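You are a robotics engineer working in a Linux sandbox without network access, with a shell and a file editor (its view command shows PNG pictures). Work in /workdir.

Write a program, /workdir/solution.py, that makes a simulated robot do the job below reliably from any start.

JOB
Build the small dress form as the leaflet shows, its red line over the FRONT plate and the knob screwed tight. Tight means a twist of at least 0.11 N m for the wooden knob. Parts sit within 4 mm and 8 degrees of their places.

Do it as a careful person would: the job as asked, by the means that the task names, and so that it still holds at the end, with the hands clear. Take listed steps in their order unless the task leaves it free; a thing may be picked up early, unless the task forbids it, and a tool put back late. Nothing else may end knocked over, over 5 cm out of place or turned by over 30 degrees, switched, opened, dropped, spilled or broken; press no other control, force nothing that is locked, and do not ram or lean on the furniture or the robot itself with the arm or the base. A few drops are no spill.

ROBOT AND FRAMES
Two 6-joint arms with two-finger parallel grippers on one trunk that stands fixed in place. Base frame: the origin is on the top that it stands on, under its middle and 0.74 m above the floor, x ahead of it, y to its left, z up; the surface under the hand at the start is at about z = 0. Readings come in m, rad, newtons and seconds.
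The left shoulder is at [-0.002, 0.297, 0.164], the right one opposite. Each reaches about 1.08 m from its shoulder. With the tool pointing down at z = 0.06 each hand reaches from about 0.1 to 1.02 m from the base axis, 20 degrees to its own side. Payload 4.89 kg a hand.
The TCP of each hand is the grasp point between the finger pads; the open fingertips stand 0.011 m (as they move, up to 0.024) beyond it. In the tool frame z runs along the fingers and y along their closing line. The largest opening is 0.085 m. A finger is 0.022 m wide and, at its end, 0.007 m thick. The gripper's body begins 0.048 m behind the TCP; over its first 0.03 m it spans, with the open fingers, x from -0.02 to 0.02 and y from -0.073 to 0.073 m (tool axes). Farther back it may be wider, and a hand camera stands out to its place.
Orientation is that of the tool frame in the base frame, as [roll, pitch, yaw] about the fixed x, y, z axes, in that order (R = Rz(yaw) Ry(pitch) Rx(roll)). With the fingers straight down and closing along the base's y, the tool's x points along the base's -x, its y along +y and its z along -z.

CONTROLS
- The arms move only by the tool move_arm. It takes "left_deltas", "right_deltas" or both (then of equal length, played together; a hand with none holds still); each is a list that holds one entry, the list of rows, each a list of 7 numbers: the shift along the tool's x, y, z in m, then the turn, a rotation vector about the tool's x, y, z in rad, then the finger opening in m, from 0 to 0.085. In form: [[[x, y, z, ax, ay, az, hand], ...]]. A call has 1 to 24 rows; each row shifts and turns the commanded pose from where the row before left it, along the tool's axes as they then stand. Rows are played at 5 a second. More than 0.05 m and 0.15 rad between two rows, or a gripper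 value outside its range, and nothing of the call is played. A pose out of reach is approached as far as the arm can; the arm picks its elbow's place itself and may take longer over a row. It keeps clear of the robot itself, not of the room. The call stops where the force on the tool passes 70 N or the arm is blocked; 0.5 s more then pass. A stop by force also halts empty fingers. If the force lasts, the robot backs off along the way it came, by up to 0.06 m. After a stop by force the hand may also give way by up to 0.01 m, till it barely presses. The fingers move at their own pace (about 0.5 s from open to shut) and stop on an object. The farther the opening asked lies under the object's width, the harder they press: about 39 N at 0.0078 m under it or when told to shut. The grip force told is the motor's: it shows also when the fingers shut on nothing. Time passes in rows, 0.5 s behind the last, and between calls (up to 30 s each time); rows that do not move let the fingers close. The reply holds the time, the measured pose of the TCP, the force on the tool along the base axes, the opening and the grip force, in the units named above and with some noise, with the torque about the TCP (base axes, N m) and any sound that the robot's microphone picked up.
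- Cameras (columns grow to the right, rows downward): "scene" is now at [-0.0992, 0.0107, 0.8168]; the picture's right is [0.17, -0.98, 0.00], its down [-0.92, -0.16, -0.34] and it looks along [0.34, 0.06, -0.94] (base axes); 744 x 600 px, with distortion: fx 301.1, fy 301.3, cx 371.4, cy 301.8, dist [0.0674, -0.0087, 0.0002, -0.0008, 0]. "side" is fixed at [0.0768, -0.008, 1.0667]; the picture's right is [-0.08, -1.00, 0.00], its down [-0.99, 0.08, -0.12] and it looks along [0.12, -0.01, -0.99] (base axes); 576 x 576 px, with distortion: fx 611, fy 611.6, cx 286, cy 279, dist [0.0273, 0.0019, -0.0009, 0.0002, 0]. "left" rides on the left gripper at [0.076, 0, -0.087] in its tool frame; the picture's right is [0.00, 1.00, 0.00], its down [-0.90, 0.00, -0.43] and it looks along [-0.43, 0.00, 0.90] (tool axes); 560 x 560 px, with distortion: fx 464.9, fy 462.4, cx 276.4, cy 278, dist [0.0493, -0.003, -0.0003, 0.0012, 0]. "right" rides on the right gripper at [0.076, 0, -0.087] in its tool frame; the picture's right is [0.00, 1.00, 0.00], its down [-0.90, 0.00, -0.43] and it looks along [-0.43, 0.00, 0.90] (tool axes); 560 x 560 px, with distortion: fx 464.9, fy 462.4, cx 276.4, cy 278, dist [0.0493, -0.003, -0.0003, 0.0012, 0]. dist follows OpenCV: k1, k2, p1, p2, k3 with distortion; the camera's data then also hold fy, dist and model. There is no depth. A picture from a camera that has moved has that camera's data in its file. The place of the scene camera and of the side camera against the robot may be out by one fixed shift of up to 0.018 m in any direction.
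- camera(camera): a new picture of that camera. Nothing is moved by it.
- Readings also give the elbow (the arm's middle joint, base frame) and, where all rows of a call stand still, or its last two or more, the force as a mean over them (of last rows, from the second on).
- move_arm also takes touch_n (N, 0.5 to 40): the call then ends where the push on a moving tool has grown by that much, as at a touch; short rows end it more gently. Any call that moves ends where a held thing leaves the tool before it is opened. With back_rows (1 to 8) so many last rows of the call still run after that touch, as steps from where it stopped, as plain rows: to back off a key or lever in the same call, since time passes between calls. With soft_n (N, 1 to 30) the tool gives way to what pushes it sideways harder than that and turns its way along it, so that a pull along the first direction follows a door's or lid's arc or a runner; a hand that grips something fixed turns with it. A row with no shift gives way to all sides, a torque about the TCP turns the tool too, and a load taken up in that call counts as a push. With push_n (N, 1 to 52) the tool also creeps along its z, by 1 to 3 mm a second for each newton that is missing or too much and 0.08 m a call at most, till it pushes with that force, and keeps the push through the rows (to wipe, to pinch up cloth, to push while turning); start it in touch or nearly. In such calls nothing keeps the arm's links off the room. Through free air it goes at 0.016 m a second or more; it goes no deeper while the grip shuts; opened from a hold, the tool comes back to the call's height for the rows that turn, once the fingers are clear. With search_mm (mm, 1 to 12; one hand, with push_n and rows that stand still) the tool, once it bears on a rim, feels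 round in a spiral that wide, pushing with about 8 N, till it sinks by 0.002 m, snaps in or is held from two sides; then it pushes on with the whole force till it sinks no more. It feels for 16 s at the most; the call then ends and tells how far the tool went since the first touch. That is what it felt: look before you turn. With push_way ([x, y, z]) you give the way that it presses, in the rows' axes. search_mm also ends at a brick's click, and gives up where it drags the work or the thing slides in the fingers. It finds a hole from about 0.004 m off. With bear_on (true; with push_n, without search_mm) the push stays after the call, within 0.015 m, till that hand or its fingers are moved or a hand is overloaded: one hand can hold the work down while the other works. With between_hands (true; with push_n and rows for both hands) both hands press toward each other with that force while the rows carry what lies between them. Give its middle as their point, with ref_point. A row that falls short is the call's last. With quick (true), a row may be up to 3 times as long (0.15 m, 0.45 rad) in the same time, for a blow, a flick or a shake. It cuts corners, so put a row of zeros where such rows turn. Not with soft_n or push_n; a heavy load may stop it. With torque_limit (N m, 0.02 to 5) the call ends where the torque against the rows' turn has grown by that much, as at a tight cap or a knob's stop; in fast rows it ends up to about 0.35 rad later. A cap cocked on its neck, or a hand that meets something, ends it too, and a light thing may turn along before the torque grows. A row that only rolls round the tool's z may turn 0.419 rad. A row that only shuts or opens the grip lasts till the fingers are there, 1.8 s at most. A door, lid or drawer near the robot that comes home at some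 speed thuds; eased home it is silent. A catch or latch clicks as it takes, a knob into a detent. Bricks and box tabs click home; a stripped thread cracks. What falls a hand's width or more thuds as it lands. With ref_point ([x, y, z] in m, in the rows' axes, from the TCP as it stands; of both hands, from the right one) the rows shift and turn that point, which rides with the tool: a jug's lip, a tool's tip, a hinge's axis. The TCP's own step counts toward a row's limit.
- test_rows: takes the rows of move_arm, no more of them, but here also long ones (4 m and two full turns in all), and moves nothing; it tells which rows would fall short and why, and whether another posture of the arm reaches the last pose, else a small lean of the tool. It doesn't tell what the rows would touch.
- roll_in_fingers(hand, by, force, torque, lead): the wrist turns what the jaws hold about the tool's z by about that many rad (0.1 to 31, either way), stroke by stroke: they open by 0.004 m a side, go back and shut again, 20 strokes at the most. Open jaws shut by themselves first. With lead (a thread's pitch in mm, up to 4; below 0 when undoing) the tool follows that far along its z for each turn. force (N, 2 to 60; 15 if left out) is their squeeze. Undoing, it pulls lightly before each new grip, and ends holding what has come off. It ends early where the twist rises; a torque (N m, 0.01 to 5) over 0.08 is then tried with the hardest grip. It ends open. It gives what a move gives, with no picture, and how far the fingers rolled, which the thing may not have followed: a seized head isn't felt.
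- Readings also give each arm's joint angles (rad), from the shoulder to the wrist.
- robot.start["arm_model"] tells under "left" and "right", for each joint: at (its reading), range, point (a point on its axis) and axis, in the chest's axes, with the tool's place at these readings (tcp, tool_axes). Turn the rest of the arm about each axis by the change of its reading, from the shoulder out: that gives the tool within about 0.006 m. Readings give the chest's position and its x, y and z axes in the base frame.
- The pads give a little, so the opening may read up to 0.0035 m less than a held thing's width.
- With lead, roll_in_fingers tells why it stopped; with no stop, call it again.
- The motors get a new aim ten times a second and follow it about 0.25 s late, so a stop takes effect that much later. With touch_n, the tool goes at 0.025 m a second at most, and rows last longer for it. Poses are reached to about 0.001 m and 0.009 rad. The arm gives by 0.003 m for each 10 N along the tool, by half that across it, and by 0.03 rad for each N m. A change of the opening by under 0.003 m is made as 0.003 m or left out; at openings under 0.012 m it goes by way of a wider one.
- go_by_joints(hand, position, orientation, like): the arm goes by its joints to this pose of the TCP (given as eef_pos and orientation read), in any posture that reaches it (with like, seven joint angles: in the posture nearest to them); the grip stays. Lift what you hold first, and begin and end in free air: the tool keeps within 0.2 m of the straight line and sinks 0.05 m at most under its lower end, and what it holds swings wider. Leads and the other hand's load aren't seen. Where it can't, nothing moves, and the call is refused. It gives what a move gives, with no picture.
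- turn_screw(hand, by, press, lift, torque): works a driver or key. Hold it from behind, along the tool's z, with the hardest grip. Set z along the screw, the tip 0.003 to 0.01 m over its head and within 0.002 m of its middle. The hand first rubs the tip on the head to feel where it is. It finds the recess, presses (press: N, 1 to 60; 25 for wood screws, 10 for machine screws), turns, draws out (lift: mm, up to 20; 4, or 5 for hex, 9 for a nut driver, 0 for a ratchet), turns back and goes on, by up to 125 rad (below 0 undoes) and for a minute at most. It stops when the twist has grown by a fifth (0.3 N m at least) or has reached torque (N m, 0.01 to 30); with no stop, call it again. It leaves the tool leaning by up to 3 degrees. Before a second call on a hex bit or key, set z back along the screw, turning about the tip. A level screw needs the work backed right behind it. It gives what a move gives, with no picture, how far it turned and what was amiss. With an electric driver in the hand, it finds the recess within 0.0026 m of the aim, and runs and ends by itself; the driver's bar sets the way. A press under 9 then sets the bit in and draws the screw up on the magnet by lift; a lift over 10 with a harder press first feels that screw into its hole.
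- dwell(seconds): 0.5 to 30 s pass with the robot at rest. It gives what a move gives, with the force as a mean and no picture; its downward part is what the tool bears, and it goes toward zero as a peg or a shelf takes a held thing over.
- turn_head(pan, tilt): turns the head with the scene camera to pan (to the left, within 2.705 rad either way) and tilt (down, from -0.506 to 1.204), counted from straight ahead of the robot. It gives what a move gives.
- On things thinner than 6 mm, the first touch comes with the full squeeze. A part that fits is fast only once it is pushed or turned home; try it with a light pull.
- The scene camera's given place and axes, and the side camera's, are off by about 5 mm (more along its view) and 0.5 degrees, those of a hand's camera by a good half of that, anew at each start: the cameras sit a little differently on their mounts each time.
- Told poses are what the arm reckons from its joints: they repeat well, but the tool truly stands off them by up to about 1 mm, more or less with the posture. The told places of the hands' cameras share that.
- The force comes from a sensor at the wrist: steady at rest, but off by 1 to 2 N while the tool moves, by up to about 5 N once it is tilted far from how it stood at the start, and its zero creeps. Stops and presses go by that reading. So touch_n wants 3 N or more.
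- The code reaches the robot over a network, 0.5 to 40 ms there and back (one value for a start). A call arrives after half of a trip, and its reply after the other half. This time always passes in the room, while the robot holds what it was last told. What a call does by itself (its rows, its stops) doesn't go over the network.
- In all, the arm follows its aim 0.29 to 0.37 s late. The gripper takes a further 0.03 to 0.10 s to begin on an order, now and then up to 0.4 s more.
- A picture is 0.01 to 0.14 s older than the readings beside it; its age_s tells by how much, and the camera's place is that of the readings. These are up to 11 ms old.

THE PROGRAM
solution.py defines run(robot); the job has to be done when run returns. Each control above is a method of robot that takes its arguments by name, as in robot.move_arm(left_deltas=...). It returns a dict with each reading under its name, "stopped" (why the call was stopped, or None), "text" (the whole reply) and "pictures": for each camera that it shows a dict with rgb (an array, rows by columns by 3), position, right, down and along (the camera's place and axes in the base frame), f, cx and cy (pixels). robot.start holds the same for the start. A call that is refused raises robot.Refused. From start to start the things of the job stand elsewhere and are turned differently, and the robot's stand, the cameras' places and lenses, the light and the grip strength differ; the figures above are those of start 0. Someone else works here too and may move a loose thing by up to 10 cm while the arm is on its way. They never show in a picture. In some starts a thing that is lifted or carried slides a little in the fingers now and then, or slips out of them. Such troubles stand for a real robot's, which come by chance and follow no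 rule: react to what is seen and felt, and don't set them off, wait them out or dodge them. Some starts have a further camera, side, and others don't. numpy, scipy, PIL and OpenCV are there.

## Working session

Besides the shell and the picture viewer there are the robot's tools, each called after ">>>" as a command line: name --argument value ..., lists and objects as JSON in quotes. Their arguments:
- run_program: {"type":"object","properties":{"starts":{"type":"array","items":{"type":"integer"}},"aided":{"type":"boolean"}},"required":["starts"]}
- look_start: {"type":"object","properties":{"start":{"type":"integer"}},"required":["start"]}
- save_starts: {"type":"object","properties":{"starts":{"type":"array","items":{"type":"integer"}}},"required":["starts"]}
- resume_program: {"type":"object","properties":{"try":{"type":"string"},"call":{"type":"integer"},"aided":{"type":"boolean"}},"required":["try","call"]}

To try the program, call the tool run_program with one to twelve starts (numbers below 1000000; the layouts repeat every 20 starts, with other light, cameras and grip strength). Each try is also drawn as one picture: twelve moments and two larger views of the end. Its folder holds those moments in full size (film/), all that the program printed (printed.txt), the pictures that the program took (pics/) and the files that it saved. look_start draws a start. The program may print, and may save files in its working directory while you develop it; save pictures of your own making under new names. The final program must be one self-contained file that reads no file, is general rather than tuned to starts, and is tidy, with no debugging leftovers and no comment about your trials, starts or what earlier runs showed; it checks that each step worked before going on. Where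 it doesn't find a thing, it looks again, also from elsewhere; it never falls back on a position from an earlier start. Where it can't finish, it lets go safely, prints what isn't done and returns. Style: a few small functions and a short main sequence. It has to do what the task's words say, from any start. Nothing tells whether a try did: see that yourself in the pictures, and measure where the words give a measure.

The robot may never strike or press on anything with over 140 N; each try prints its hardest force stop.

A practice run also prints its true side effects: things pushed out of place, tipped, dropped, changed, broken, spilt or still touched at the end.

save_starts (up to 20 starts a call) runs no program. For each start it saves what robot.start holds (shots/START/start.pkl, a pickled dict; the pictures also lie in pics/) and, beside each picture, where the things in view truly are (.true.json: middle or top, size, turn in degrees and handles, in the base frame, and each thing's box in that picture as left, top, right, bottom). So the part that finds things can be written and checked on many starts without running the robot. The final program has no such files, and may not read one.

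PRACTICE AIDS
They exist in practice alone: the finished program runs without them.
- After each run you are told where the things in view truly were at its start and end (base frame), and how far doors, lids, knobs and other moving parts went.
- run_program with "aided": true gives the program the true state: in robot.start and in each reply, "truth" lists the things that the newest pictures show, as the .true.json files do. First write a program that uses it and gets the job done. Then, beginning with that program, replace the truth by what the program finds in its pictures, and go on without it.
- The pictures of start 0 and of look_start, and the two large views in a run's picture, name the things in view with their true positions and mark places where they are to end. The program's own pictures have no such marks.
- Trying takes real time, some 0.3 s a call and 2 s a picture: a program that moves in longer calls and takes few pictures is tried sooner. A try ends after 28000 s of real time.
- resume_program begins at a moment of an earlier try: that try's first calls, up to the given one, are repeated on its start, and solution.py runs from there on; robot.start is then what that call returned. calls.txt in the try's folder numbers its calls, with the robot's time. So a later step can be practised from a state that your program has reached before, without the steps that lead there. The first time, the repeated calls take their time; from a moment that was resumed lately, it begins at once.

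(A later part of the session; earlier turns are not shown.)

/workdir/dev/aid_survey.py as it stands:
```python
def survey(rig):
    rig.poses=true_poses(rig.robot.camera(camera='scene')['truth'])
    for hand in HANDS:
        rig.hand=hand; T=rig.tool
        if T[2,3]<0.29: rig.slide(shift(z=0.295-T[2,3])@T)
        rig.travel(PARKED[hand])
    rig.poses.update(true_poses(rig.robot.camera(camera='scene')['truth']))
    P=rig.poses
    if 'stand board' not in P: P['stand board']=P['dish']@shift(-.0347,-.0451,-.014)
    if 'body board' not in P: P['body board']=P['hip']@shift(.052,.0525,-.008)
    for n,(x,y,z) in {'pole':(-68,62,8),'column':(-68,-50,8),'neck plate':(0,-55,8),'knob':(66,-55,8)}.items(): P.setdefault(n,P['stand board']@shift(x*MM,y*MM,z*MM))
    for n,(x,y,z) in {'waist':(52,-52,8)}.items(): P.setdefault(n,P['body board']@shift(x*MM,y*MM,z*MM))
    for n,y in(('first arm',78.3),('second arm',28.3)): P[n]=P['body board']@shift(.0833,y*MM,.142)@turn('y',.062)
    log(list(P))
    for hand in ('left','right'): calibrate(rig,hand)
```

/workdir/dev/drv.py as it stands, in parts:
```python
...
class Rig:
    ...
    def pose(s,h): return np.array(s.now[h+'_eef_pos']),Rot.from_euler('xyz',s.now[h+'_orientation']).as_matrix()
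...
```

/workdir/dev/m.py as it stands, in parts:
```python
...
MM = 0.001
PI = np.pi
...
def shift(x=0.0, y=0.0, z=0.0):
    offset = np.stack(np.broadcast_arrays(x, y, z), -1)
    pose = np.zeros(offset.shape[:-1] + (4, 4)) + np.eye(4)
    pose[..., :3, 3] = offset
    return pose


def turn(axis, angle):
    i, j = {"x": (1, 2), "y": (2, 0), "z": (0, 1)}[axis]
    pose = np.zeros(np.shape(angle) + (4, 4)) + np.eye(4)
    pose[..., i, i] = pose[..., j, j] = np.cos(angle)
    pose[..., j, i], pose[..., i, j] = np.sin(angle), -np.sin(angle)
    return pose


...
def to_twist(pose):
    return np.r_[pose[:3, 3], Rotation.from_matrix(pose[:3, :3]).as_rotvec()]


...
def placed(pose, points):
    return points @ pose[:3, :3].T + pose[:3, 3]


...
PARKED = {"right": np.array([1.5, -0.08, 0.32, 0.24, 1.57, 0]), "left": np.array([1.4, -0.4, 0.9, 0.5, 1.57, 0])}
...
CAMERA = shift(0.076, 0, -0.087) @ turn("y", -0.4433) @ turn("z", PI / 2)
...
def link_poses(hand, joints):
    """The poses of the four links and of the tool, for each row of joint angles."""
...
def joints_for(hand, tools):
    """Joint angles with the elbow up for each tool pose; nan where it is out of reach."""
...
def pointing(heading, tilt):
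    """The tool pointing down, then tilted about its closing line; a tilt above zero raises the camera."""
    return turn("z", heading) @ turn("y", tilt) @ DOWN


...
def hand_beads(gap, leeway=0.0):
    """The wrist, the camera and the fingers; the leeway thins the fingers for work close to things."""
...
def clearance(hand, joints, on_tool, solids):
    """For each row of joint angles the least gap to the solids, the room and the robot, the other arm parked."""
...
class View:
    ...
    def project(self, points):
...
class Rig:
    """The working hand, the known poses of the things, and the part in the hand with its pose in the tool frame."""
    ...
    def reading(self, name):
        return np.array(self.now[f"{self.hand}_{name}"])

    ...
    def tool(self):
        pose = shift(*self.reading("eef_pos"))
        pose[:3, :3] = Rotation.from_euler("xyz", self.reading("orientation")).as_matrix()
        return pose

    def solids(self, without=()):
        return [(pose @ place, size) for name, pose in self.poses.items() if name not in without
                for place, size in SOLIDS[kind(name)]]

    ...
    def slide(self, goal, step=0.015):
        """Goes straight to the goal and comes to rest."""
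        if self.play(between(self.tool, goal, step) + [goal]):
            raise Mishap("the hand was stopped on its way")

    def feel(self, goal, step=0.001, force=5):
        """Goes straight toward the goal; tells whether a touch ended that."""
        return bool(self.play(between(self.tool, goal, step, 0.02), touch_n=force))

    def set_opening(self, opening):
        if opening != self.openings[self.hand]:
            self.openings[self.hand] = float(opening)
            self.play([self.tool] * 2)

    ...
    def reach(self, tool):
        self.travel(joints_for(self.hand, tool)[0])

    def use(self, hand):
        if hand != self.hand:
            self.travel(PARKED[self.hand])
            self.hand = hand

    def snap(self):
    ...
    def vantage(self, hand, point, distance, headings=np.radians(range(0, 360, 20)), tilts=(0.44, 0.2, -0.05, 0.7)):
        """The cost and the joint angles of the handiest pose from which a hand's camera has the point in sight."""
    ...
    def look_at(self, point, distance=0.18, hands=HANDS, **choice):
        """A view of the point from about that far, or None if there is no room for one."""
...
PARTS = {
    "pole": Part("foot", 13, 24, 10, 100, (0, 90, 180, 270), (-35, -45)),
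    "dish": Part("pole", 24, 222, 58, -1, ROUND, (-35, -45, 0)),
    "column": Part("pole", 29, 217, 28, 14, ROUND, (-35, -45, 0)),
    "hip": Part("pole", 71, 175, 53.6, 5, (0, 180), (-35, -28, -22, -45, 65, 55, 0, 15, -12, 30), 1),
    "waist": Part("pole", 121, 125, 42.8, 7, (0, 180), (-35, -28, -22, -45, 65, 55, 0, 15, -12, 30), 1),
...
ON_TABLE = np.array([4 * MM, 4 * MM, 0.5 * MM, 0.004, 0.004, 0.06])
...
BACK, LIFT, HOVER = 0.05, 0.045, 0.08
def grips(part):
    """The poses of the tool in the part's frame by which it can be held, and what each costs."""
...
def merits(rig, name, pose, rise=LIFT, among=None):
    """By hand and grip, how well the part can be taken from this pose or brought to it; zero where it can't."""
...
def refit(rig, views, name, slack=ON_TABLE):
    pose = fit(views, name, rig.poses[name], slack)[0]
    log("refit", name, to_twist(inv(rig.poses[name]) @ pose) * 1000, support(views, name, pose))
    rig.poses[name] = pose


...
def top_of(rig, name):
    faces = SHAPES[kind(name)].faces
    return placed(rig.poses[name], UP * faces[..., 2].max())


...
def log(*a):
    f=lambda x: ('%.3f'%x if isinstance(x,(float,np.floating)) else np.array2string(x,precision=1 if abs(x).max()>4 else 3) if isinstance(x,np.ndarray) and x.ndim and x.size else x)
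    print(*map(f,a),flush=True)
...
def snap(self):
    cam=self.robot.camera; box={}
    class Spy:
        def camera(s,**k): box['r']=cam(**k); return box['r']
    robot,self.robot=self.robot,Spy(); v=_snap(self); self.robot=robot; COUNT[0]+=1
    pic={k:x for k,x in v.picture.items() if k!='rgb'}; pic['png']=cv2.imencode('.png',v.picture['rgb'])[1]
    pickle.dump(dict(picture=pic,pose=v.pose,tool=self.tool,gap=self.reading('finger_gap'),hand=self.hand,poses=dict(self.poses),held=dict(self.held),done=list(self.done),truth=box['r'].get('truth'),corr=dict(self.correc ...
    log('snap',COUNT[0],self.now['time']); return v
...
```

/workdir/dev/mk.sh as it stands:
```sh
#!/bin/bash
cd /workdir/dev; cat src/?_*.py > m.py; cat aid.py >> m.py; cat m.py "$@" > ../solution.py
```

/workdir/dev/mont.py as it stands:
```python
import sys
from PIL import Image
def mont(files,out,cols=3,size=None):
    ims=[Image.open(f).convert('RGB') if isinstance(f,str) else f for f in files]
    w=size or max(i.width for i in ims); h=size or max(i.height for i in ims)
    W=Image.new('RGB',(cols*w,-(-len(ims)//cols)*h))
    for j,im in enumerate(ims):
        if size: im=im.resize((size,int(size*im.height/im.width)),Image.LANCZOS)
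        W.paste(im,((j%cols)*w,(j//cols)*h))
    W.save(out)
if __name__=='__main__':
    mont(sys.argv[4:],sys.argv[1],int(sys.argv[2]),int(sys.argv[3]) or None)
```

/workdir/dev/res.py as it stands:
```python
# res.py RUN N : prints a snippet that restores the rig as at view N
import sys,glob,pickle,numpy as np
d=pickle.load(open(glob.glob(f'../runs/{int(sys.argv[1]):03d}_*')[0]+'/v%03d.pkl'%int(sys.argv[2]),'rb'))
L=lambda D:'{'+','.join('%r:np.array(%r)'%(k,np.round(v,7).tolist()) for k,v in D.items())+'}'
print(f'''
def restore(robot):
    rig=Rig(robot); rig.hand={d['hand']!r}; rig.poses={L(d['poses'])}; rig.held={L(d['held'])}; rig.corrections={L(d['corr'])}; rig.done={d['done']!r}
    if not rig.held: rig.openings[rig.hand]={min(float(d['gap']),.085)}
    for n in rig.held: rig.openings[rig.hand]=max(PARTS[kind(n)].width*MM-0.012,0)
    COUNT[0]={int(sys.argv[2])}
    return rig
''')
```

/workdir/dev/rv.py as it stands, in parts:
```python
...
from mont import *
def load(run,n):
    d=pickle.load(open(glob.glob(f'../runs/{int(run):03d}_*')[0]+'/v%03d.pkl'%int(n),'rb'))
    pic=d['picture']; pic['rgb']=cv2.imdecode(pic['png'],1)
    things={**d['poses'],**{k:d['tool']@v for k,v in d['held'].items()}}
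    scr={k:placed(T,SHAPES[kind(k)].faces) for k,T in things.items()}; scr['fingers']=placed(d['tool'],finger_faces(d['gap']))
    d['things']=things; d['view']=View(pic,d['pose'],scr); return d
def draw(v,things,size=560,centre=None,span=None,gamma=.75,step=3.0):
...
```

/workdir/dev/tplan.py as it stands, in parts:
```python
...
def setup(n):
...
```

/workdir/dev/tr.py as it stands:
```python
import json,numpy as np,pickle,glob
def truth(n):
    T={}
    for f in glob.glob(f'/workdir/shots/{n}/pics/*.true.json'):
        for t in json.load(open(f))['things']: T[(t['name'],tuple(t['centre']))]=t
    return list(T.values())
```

View /workdir/pics/a.png

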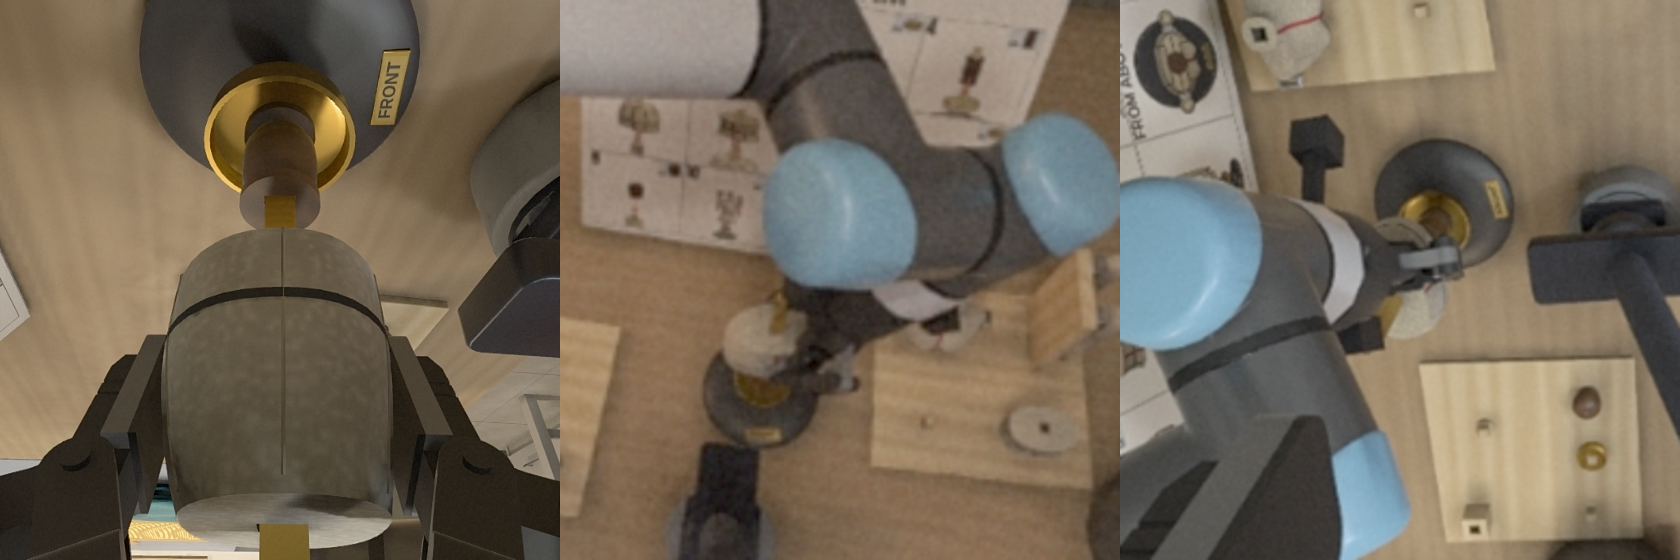

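```bash
cd /workdir/dev; cat > x2.py <<'E'
def run(robot):
    rig=Rig(robot); survey(rig); name='first arm'; part=PARTS['arm']
    refit(rig,[rig.look_at(top_of(rig,name),hands=['left'])],name)
    tools,costs=grips(part); M=merits(rig,name,rig.poses[name]); log(M)
    grip=tools[M[1].argmax()]; log(to_twist(grip))
    rig.use('left'); rig.set_opening(.037); rig.reach(rig.poses[name]@grip@shift(z=-BACK))
    refit(rig,[rig.snap()],name,ON_TABLE/3)
    rig.slide(rig.poses[name]@grip@shift(z=-.03)); rig.feel(rig.poses[name]@grip,.003); 
    P0=rig.poses[name]
    def st(tag): log(tag,to_twist(inv(P0)@rig.tool@rig.held[name])*1000,'F',P0[:3,:3].T@rig.reading('force'),'M',P0[:3,:3].T@rig.reading('moment'))
    rig.held[name]=inv(rig.tool)@rig.poses.pop(name); st('open'); rig.set_opening(.009); st('shut'); rig.snap()
    pivot=shift(-.0157,0,-.015); up=P0@pivot@turn('y',-.062)@inv(pivot)
    rig.slide(up@inv(rig.held[name])); st('straight')
    for h in (2,4,6,8,10,12,15,18,22,30):
        rig.slide(shift(z=h*MM)@up@inv(rig.held[name]),.002); st(h)
        if h in (6,15,30): rig.snap()
    rig.slide(shift(z=.08)@up@inv(rig.held[name]))
    show=shift(.27,.10,.36)@pointing(0,0); rig.reach(show); keep=PARKED['left']; PARKED['left']=rig.joints; held=rig.held; rig.held={}
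    rig.poses[name]=rig.tool@held[name]; L=rig.tool; print('LEFT',L.tolist(),held[name].tolist())
    rig.hand='right'
    for pt,dist,hs in (((0,0,-.085),.25,range(60,110,10)),((0,0,-.085),.25,range(120,170,10)),((0,0,0),.2,range(70,110,10)),((0,0,0),.2,range(10,60,10))):
        try: rig.look_at(placed(L,np.array(pt)),dist,['right'],headings=np.radians(hs)+PI,tilts=(-1.1,-.9,-.7,-1.3)) or rig.look_at(placed(L,np.array(pt)),dist,['right'],headings=np.radians(hs),tilts=(2.0,1.8,1.6,2.2))
        except Mishap as e: log(e)
E
./mk.sh aid_survey.py x2.py; cat > t7.py <<'E'
from tplan import *
rig=setup(9); show=shift(.27,.10,.36)@pointing(0,0); q=joints_for('left',show); print(q,clearance('left',q,hand_beads(.02),rig.solids())); PARKED['left']=q[0]; L=show
rig.now={**rig.now,'right_joint angles':np.insert(PARKED['right'],2,0)}
for pt,dist,hs in (((0,0,-.085),.25,range(60,110,10)),((0,0,-.085),.25,range(120,170,10)),((0,0,0),.2,range(70,110,10)),((0,0,0),.2,range(10,60,10))):
    for h,t in ((np.radians(hs)+PI,(-1.1,-.9,-.7,-1.3)),(np.radians(hs),(2.0,1.8,1.6,2.2)),(np.radians(hs),(-1.1,-.9,-.7,-1.3)),(np.radians(hs)+PI,(2.0,1.8,1.6,2.2))):
        c,q=rig.vantage('right',placed(L,np.array(pt)),dist,h,t); print(c,(link_poses('right',q)[-1][0]@CAMERA)[:3,2:].T.ravel() if c<9e9 else '')
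    print()
E
python3 t7.py
```

```text
[[ 0.632 -0.316  1.8    1.484  1.571  0.632]] [0.048]
inf 
inf 
0.5087072792795677 [-0.174  0.984 -0.027  0.313 -0.146  0.452]
1.2530324455219843 [-0.174  0.985 -0.014  0.313 -0.146  0.449]

inf 
inf 
inf 
0.3382661484208488 [-0.643  0.766 -0.014  0.431 -0.091  0.449]

inf 
inf 
1.5061221748109896 [ 0.     1.    -0.027  0.27  -0.1    0.365]
inf 

inf 
inf 
2.128457893039541 [ 0.866  0.5   -0.027  0.097  0.     0.365]
inf 
```

```bash
cd /workdir/dev; sed -i 's/headings=np.radians(hs)+PI,tilts=(-1.1/headings=np.radians(hs),tilts=(-1.1/; s/headings=np.radians(hs),tilts=(2.0/headings=np.radians(hs)+PI,tilts=(2.0/' x2.py; ./mk.sh aid_survey.py x2.py
```

```text
(no output)
```

>>> run_program --starts '[9,10]' --aided true

```text
start 9: the program ran to its end; ended at 143 s after 68 calls; force stops 0; side effects: form arm is still touched; picture: runs/011_start9/film.png
truly, at the start (base frame, m): iron foot middle [0.157, -0.025, 0.019], turned -82.0 degrees; square pole middle [0.177, 0.302, 0.131], turned -93.0 degrees; pin dish middle [0.156, 0.2, 0.021], turned -93.0 degrees; wooden column middle [0.066, 0.307, 0.029], turned -93.0 degrees; hip piece middle [0.146, -0.192, 0.033], turned -89.0 degrees; waist piece middle [0.146, -0.296, 0.022], turned -89.0 degrees; bust piece middle [0.241, -0.196, 0.046], turned -89.0 degrees; neck plate middle [0.057, 0.24, 0.013], turned -93.0 degrees; arm middle [0.227, -0.319, 0.083], turned -89.0 degrees; arm middle [0.276, -0.319, 0.083], turned -89.0 degrees; wooden knob middle [0.054, 0.174, 0.022], turned -93.0 degrees; dress form leaflet middle [0.409, -0.024, 0.133], turned -93.0 degrees; body parts board middle [0.196, -0.244, 0.067], turned -89.0 degrees
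truly, at the end (base frame, m): iron foot middle [0.157, -0.025, 0.019], turned -82.0 degrees; square pole middle [0.177, 0.302, 0.131], turned -93.0 degrees; pin dish middle [0.156, 0.2, 0.021], turned -93.0 degrees; wooden column middle [0.066, 0.307, 0.029], turned -93.0 degrees; hip piece middle [0.145, -0.191, 0.033], turned -90.0 degrees; waist piece middle [0.144, -0.295, 0.022], turned -90.0 degrees; bust piece middle [0.24, -0.195, 0.046], turned -89.0 degrees; neck plate middle [0.057, 0.24, 0.013], turned -93.0 degrees; arm middle [0.224, -0.319, 0.083], turned -89.0 degrees; arm middle [0.272, 0.1, 0.305], turned 179.0 degrees; wooden knob middle [0.054, 0.174, 0.022], turned -93.0 degrees; dress form leaflet middle [0.409, -0.024, 0.133], turned -93.0 degrees; stand parts board middle [0.112, 0.237, 0.017], turned -93.0 degrees
2   0.019 -0.   ]
 [ 0.022  0.022  0.021  0.022  0.02   0.02   0.     0.02   0.019  0.   ]]
[ 0.    -0.    -0.003 -3.142  0.     0.   ]
travel left [1.125 0.754 0.914 1.612 1.596 2.724] [0.048 0.026] 2
snap 10 92.400
refit first arm [ 0.3 -0.3 -0.  -0.4  0.1 -9.4] 0.901
open [ 0. -0.  0. -0.  0. -0.] F [0.085 0.198 0.306] M [-0.031  0.011  0.018]
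shut [ 0.189  0.198  0.311 -0.131  1.999  1.997] F [-0.79  -0.691  2.856] M [ 0.009 -0.01   0.021]
snap 11 97.500
straight [ -0.7   0.1   0.8   0.2 -63.   -1. ] F [-0.272  0.7    2.989] M [-0.05   0.041  0.007]
2 [ -0.9  -0.2   2.3   0.2 -63.   -1. ] F [-0.072  0.502 -0.305] M [-0.07  -0.009 -0.004]
4 [ -1.1  -0.1   4.9   0.2 -63.   -1. ] F [-0.169  0.304 -0.411] M [-0.049 -0.039 -0.023]
6 [ -1.2  -0.1   7.1   0.2 -63.   -1. ] F [-0.453 -0.19  -0.83 ] M [ 0.009 -0.08  -0.01 ]
snap 12 102.300
8 [ -1.3  -0.1   8.7   0.2 -63.   -1. ] F [-0.254  0.106 -0.717] M [-0.021 -0.06  -0.001]
10 [ -1.5  -0.1  10.7   0.2 -63.   -1. ] F [-0.163  0.304 -0.511] M [-0.059 -0.039 -0.024]
12 [ -1.3  -0.2  13.7  -1.8 -54.   -2.1] F [-0.337  0.008 -1.023] M [-0.01  -0.05  -0.021]
15 [ -1.7   0.6  15.2  -0.  -63.    7. ] F [-0.264 -0.094 -0.618] M [-0.01  -0.05  -0.011]
snap 13 107.000
18 [ -2.9  -0.6  19.    0.2 -63.   -1. ] F [-0.346  0.208 -0.823] M [-0.041 -0.079 -0.003]
22 [ -1.9   0.3  23.2   0.2 -63.   -1. ] F [-0.342  0.108 -0.923] M [-0.01  -0.06  -0.011]
30 [ -2.7   0.3  30.4   0.2 -63.   -1. ] F [-0.243  0.406 -0.816] M [-0.051 -0.049 -0.003]
snap 14 111.200
travel left [ 0.632 -0.316  1.8    1.484  1.571  0.632] [0.008 0.048] 4
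LEFT [[-0.9999919170457826, 0.00040097528816608326, 0.004000632689834962, 0.2694], [0.00040734314017457963, 0.9999986513571358, 0.001591023405167265, 0.1001], [-0.003999989333341867, 0.0015926401752804846, -0.9999907317483524, 0.3612], [0.0, 0.0, 0.0, 1.0]] [[0.9999962786522059, 0.0026270625579166798, 0.0007356793169467479, 0.0006600574550206795], [0.002626226959317075, -0.9999959079226973, 0.0011344909952448648, -0.0011522922575910588], [0.0007386566853059637, -0.0011325547125537309, -0.9999990858526441, -0.0032232210345838064], [0.0, 0.0, 0.0, 1.0]]
travel right [ 0.134 -0.48   1.902  1.343  0.472 -1.659] [0.048 0.039] 4
snap 15 124.700
travel right [ 0.238  0.482  1.495 -0.395  0.618 -0.699] [0.04  0.031] 4
snap 16 131.800
travel right [ 0.341 -0.476  2.284  2.389  0.574 -0.907] [0.03  0.021] 4
snap 17 139.000
travel right [ 1.347 -0.169  2.155  2.915  2.283  0.455] [0.021 0.019] 3
snap 18 143.200

start 10: the program ran to its end; ended at 137 s after 66 calls; force stops 0; side effects: form arm is still touched; picture: runs/011_start10/film.png
truly, at the start (base frame, m): iron foot middle [0.168, 0.003, 0.019], turned -105.0 degrees; square pole middle [0.182, 0.291, 0.131], turned -89.0 degrees; pin dish middle [0.167, 0.188, 0.021], turned -89.0 degrees; wooden column middle [0.07, 0.289, 0.029], turned -89.0 degrees; hip piece middle [0.086, -0.154, 0.033], turned -90.0 degrees; waist piece middle [0.087, -0.258, 0.022], turned -88.0 degrees; bust piece middle [0.181, -0.156, 0.046], turned -89.0 degrees; neck plate middle [0.066, 0.221, 0.013], turned -89.0 degrees; arm middle [0.169, -0.281, 0.083], turned -88.0 degrees; arm middle [0.218, -0.279, 0.083], turned -88.0 degrees; wooden knob middle [0.067, 0.155, 0.022], turned -89.0 degrees; dress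 form leaflet middle [0.403, -0.035, 0.133], turned -79.0 degrees; body parts board middle [0.137, -0.205, 0.067], turned -88.0 degrees
truly, at the end (base frame, m): iron foot middle [0.168, 0.003, 0.019], turned -105.0 degrees; square pole middle [0.182, 0.291, 0.131], turned -89.0 degrees; pin dish middle [0.167, 0.188, 0.021], turned -89.0 degrees; wooden column middle [0.07, 0.289, 0.029], turned -89.0 degrees; hip piece middle [0.086, -0.154, 0.033], turned -89.0 degrees; waist piece middle [0.088, -0.258, 0.022], turned -88.0 degrees; bust piece middle [0.181, -0.156, 0.046], turned -88.0 degrees; neck plate middle [0.066, 0.221, 0.013], turned -89.0 degrees; arm middle [0.169, -0.28, 0.083], turned -88.0 degrees; arm middle [0.265, 0.1, 0.304], turned 0.0 degrees; wooden knob middle [0.067, 0.155, 0.022], turned -89.0 degrees; dress form leaflet middle [0.403, -0.035, 0.133], turned -79.0 degrees; stand parts board middle [0.121, 0.222, 0.017], turned -89.0 degrees
3 -0.   ]
 [ 0.022  0.022  0.022  0.021  0.02   0.021  0.     0.02   0.019  0.   ]]
[-0.     0.    -0.003  0.     3.142  0.   ]
travel left [ 1.174  0.615  1.15   1.707  1.593 -0.345] [0.048 0.026] 2
snap 10 87.000
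refit first arm [ -0.    0.    0.    0.   -0.  -10.5] 0.595
open [-0. -0. -0.  0.  0. -0.] F [-0.339  0.416 -0.723] M [-0.062 -0.038  0.006]
shut [ 0.087 -0.004  0.206  0.     0.    -0.   ] F [0.091 0.396 0.406] M [-0.011 -0.05  -0.011]
snap 11 92.500
straight [ -0.4  -0.2   1.1  -0.2 -61.    0. ] F [ 0.364 -0.119  2.127] M [-0.01   0.02   0.009]
2 [ -0.6  -0.3   2.2   1.  -63.    0.1] F [ 0.089 -0.104  0.106] M [0.011 0.02  0.001]
4 [ -1.7  -0.3   4.9   1.  -63.    0.1] F [ 0.527  0.079 -0.368] M [-0.009  0.03  -0.001]
6 [ -1.7   0.3   6.7  -0.2 -63.    0. ] F [-0.13  -1.795 -0.709] M [ 0.026 -0.061  0.022]
snap 12 97.300
8 [ -1.2  -0.2   9.5   1.  -63.    0.1] F [ 0.379  0.887 -0.678] M [-0.014  0.111 -0.021]
10 [ -1.4  -0.3  10.9   1.  -63.    0.1] F [ 0.155  0.295 -0.692] M [-0.048  0.042 -0.003]
12 [ -1.6   0.5  12.8  -9.2 -63.   -0.3] F [-0.284 -0.987 -0.919] M [-0.022 -0.029  0.009]
15 [ -1.8   0.4  15.9  -0.  -63.    0. ] F [-0.274 -0.288 -0.618] M [ 0.018 -0.041  0.001]
snap 13 102.300
18 [ -1.7  -0.7  19.3  -1.2 -55.   -0. ] F [-0.079  0.204 -0.205] M [-0.021 -0.019 -0.001]
22 [ -3.1   0.5  23.1   1.  -63.    0.1] F [-0.032  0.004 -1.104] M [ 0.01  -0.02  -0.009]
30 [ -2.6  -0.3  30.2   1.  -63.    0.1] F [-0.364  0.416 -0.323] M [-0.062 -0.048 -0.004]
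snap 14 106.600
travel left [ 0.632 -0.316  1.8    1.484  1.571  0.632] [0.011 0.048] 4
LEFT [[-0.9999763612894521, -0.005594994024199376, 0.003996611586905642, 0.2694], [-0.005592579694610212, 0.9999841722793679, 0.000615014720840476, 0.0998], [-0.003999989333341866, 0.0005926488138773348, -0.999991824392938, 0.3598], [0.0, 0.0, 0.0, 1.0]] [[-0.9999917897349069, 0.0006955461179436709, -0.003992076950089225, -0.00031055590414735823], [0.0006949377661899838, 0.9999997467073592, 0.00015377489160213205, -0.0005203473277763104], [0.003992182896454399, 0.00015099938403135036, -0.9999920198056113, -0.0036620101991555742], [0.0, 0.0, 0.0, 1.0]]
travel right [ 0.134 -0.481  1.906  1.345  0.472 -1.661] [0.048 0.039] 4
snap 15 117.900
travel right [ 0.132  0.495  1.459 -0.323  0.696 -0.579] [0.04  0.025] 3
snap 16 125.200
travel right [ 0.34  -0.476  2.287  2.391  0.573 -0.908] [0.023 0.021] 3
snap 17 132.400
travel right [ 1.347 -0.168  2.158  2.919  2.283  0.455] [0.021 0.018] 3
snap 18 136.700
```

```bash
cd /workdir/runs; ls; for r in 011* 012*; do grep -v travel $r/printed.txt | cut -c1-200; done
```

```text
002_start15
003_start15
004_start2
005_start2
006_start2
008_start0
009_start9
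010_start9
011_start10
011_start9
['foot', 'pole', 'dish', 'column', 'hip', 'waist', 'bust', 'neck plate', 'first arm', 'second arm', 'knob', 'leaflet', 'body board', 'stand board']
snap 1 21.300
snap 2 26.200
snap 3 35.300
snap 4 38.800
calibrate left 4 [ 2.416 -2.252 -0.995  0.339 -3.585  1.868] [  168.2     2.      0.5    -0.     -0.  -1845.2]
snap 5 54.300
snap 6 57.400
snap 7 60.200
snap 8 67.500
calibrate right 4 [-0.8 -1.7 -1.2 -2.5  5.  -5.9] [  169.3     3.1     0.5    -0.     -0.  -1820.1]
snap 9 81.700
refit first arm [ 1.3 -0.1 -0.1  0.1  0.  16.5] 0.740
[[ 0.016  0.016 -0.     0.021  0.02  -0.    -0.     0.014  0.013 -0.   ]
 [ 0.022  0.022  0.022  0.021  0.02   0.021  0.     0.02   0.019  0.   ]]
[-0.     0.    -0.003  0.     3.142  0.   ]
snap 10 87.000
refit first arm [ -0.    0.    0.    0.   -0.  -10.5] 0.595
open [-0. -0. -0.  0.  0. -0.] F [-0.339  0.416 -0.723] M [-0.062 -0.038  0.006]
shut [ 0.087 -0.004  0.206  0.     0.    -0.   ] F [0.091 0.396 0.406] M [-0.011 -0.05  -0.011]
snap 11 92.500
straight [ -0.4  -0.2   1.1  -0.2 -61.    0. ] F [ 0.364 -0.119  2.127] M [-0.01   0.02   0.009]
2 [ -0.6  -0.3   2.2   1.  -63.    0.1] F [ 0.089 -0.104  0.106] M [0.011 0.02  0.001]
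4 [ -1.7  -0.3   4.9   1.  -63.    0.1] F [ 0.527  0.079 -0.368] M [-0.009  0.03  -0.001]
6 [ -1.7   0.3   6.7  -0.2 -63.    0. ] F [-0.13  -1.795 -0.709] M [ 0.026 -0.061  0.022]
snap 12 97.300
8 [ -1.2  -0.2   9.5   1.  -63.    0.1] F [ 0.379  0.887 -0.678] M [-0.014  0.111 -0.021]
10 [ -1.4  -0.3  10.9   1.  -63.    0.1] F [ 0.155  0.295 -0.692] M [-0.048  0.042 -0.003]
12 [ -1.6   0.5  12.8  -9.2 -63.   -0.3] F [-0.284 -0.987 -0.919] M [-0.022 -0.029  0.009]
15 [ -1.8   0.4  15.9  -0.  -63.    0. ] F [-0.274 -0.288 -0.618] M [ 0.018 -0.041  0.001]
snap 13 102.300
18 [ -1.7  -0.7  19.3  -1.2 -55.   -0. ] F [-0.079  0.204 -0.205] M [-0.021 -0.019 -0.001]
22 [ -3.1   0.5  23.1   1.  -63.    0.1] F [-0.032  0.004 -1.104] M [ 0.01  -0.02  -0.009]
30 [ -2.6  -0.3  30.2   1.  -63.    0.1] F [-0.364  0.416 -0.323] M [-0.062 -0.048 -0.004]
snap 14 106.600
LEFT [[-0.9999763612894521, -0.005594994024199376, 0.003996611586905642, 0.2694], [-0.005592579694610212, 0.9999841722793679, 0.000615014720840476, 0.0998], [-0.003999989333341866, 0.00059264881387733
snap 15 117.900
snap 16 125.200
snap 17 132.400
snap 18 136.700
['foot', 'pole', 'dish', 'column', 'hip', 'waist', 'bust', 'neck plate', 'first arm', 'second arm', 'knob', 'leaflet', 'body board', 'stand board']
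snap 1 26.600
snap 2 31.400
snap 3 40.200
snap 4 42.700
calibrate left 4 [-0.1 -0.5  3.5 -1.9  1.3 -7. ] [  156.1   -24.3     0.5     0.      0.  -1430.6]
snap 5 56.400
snap 6 59.900
snap 7 62.600
snap 8 69.700
calibrate right 4 [-2.091  2.47   0.109 -3.813  0.252 -1.088] [  155.4   -25.7     0.5     0.      0.  -1443. ]
snap 9 87.000
refit first arm [-1.4 -0.2 -0.1 -0.3 -0.3 10.1] 0.815
[[ 0.022  0.022  0.     0.022  0.02   0.    -0.     0.02   0.019 -0.   ]
 [ 0.022  0.022  0.021  0.022  0.02   0.02   0.     0.02   0.019  0.   ]]
[ 0.    -0.    -0.003 -3.142  0.     0.   ]
snap 10 92.400
refit first arm [ 0.3 -0.3 -0.  -0.4  0.1 -9.4] 0.901
open [ 0. -0.  0. -0.  0. -0.] F [0.085 0.198 0.306] M [-0.031  0.011  0.018]
shut [ 0.189  0.198  0.311 -0.131  1.999  1.997] F [-0.79  -0.691  2.856] M [ 0.009 -0.01   0.021]
snap 11 97.500
straight [ -0.7   0.1   0.8   0.2 -63.   -1. ] F [-0.272  0.7    2.989] M [-0.05   0.041  0.007]
2 [ -0.9  -0.2   2.3   0.2 -63.   -1. ] F [-0.072  0.502 -0.305] M [-0.07  -0.009 -0.004]
4 [ -1.1  -0.1   4.9   0.2 -63.   -1. ] F [-0.169  0.304 -0.411] M [-0.049 -0.039 -0.023]
6 [ -1.2  -0.1   7.1   0.2 -63.   -1. ] F [-0.453 -0.19  -0.83 ] M [ 0.009 -0.08  -0.01 ]
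snap 12 102.300
8 [ -1.3  -0.1   8.7   0.2 -63.   -1. ] F [-0.254  0.106 -0.717] M [-0.021 -0.06  -0.001]
10 [ -1.5  -0.1  10.7   0.2 -63.   -1. ] F [-0.163  0.304 -0.511] M [-0.059 -0.039 -0.024]
12 [ -1.3  -0.2  13.7  -1.8 -54.   -2.1] F [-0.337  0.008 -1.023] M [-0.01  -0.05  -0.021]
15 [ -1.7   0.6  15.2  -0.  -63.    7. ] F [-0.264 -0.094 -0.618] M [-0.01  -0.05  -0.011]
snap 13 107.000
18 [ -2.9  -0.6  19.    0.2 -63.   -1. ] F [-0.346  0.208 -0.823] M [-0.041 -0.079 -0.003]
22 [ -1.9   0.3  23.2   0.2 -63.   -1. ] F [-0.342  0.108 -0.923] M [-0.01  -0.06  -0.011]
30 [ -2.7   0.3  30.4   0.2 -63.   -1. ] F [-0.243  0.406 -0.816] M [-0.051 -0.049 -0.003]
snap 14 111.200
LEFT [[-0.9999919170457826, 0.00040097528816608326, 0.004000632689834962, 0.2694], [0.00040734314017457963, 0.9999986513571358, 0.001591023405167265, 0.1001], [-0.003999989333341867, 0.001592640175280
snap 15 124.700
snap 16 131.800
snap 17 139.000
snap 18 143.200grep: 012*/printed.txt: No such file or directory
```

```bash
cd /workdir/dev; sed -i "s#glob.glob(f'../runs/{int(run):03d}_\*')\[0\]#rundir(run)#; s#^def load#def rundir(run):\n    r,_,s=str(run).partition('.'); return glob.glob(f'../runs/{int(r):03d}_start{s or \"*\"}')[0]\ndef load#" rv.py; sed -i "s#d=pickle.load(open(glob.glob(f'../runs/{int(sys.argv\[1\]):03d}_\*')\[0\]#r,_,s=sys.argv[1].partition('.')\nd=pickle.load(open(glob.glob(f'../runs/{int(r):03d}_start{s or \"*\"}')[0]#" res.py; cat > t8.py <<'E'
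from rv import *
import re
ims=[]
for run,n,c,span in (('11.9',15,(0,0,-.08),.26),('11.9',16,(0,0,-.08),.26),('11.9',17,(0,0,0.01),.06)):
    d=load(run,n); v=d['view']; L=np.array(eval(re.search(r'LEFT (\[\[.*?\]\])',open(rundir(run)+'/printed.txt').read())[1]))
    size=600; im=np.array(draw(v,{'first arm':d['things']['first arm']},size,placed(L,np.array(c)),span,.55))
    cc=v.project(placed(L,np.array(c))); w=v.picture['f']*span/((placed(L,np.array(c))-v.pose[:3,3])@v.pose[:3,2]); k=size/w
    if span>.1:
      B=hand_beads(.021); X=placed(L,B[:,:3]); uv=(v.project(X)-cc)*k+size/2; r=v.picture['f']*B[:,3]/((X-v.pose[:3,3])@v.pose[:3,2])*k
      for u,a in zip(uv,r): cv2.circle(im,tuple(map(int,u)),int(abs(a)),(0,255,255),1)
      for x in np.arange(-.08,-.029,.01):
        for z in np.arange(-.14,-.06,.01): cv2.circle(im,tuple(map(int,(v.project(placed(L,np.array([x,0,z])))-cc)*k+size/2)),1,(255,0,0),-1)
    ims.append(Image.fromarray(im))
mont(ims,'../pics/a.png',3)
E
python3 t8.py
```

```text
(no output)
```

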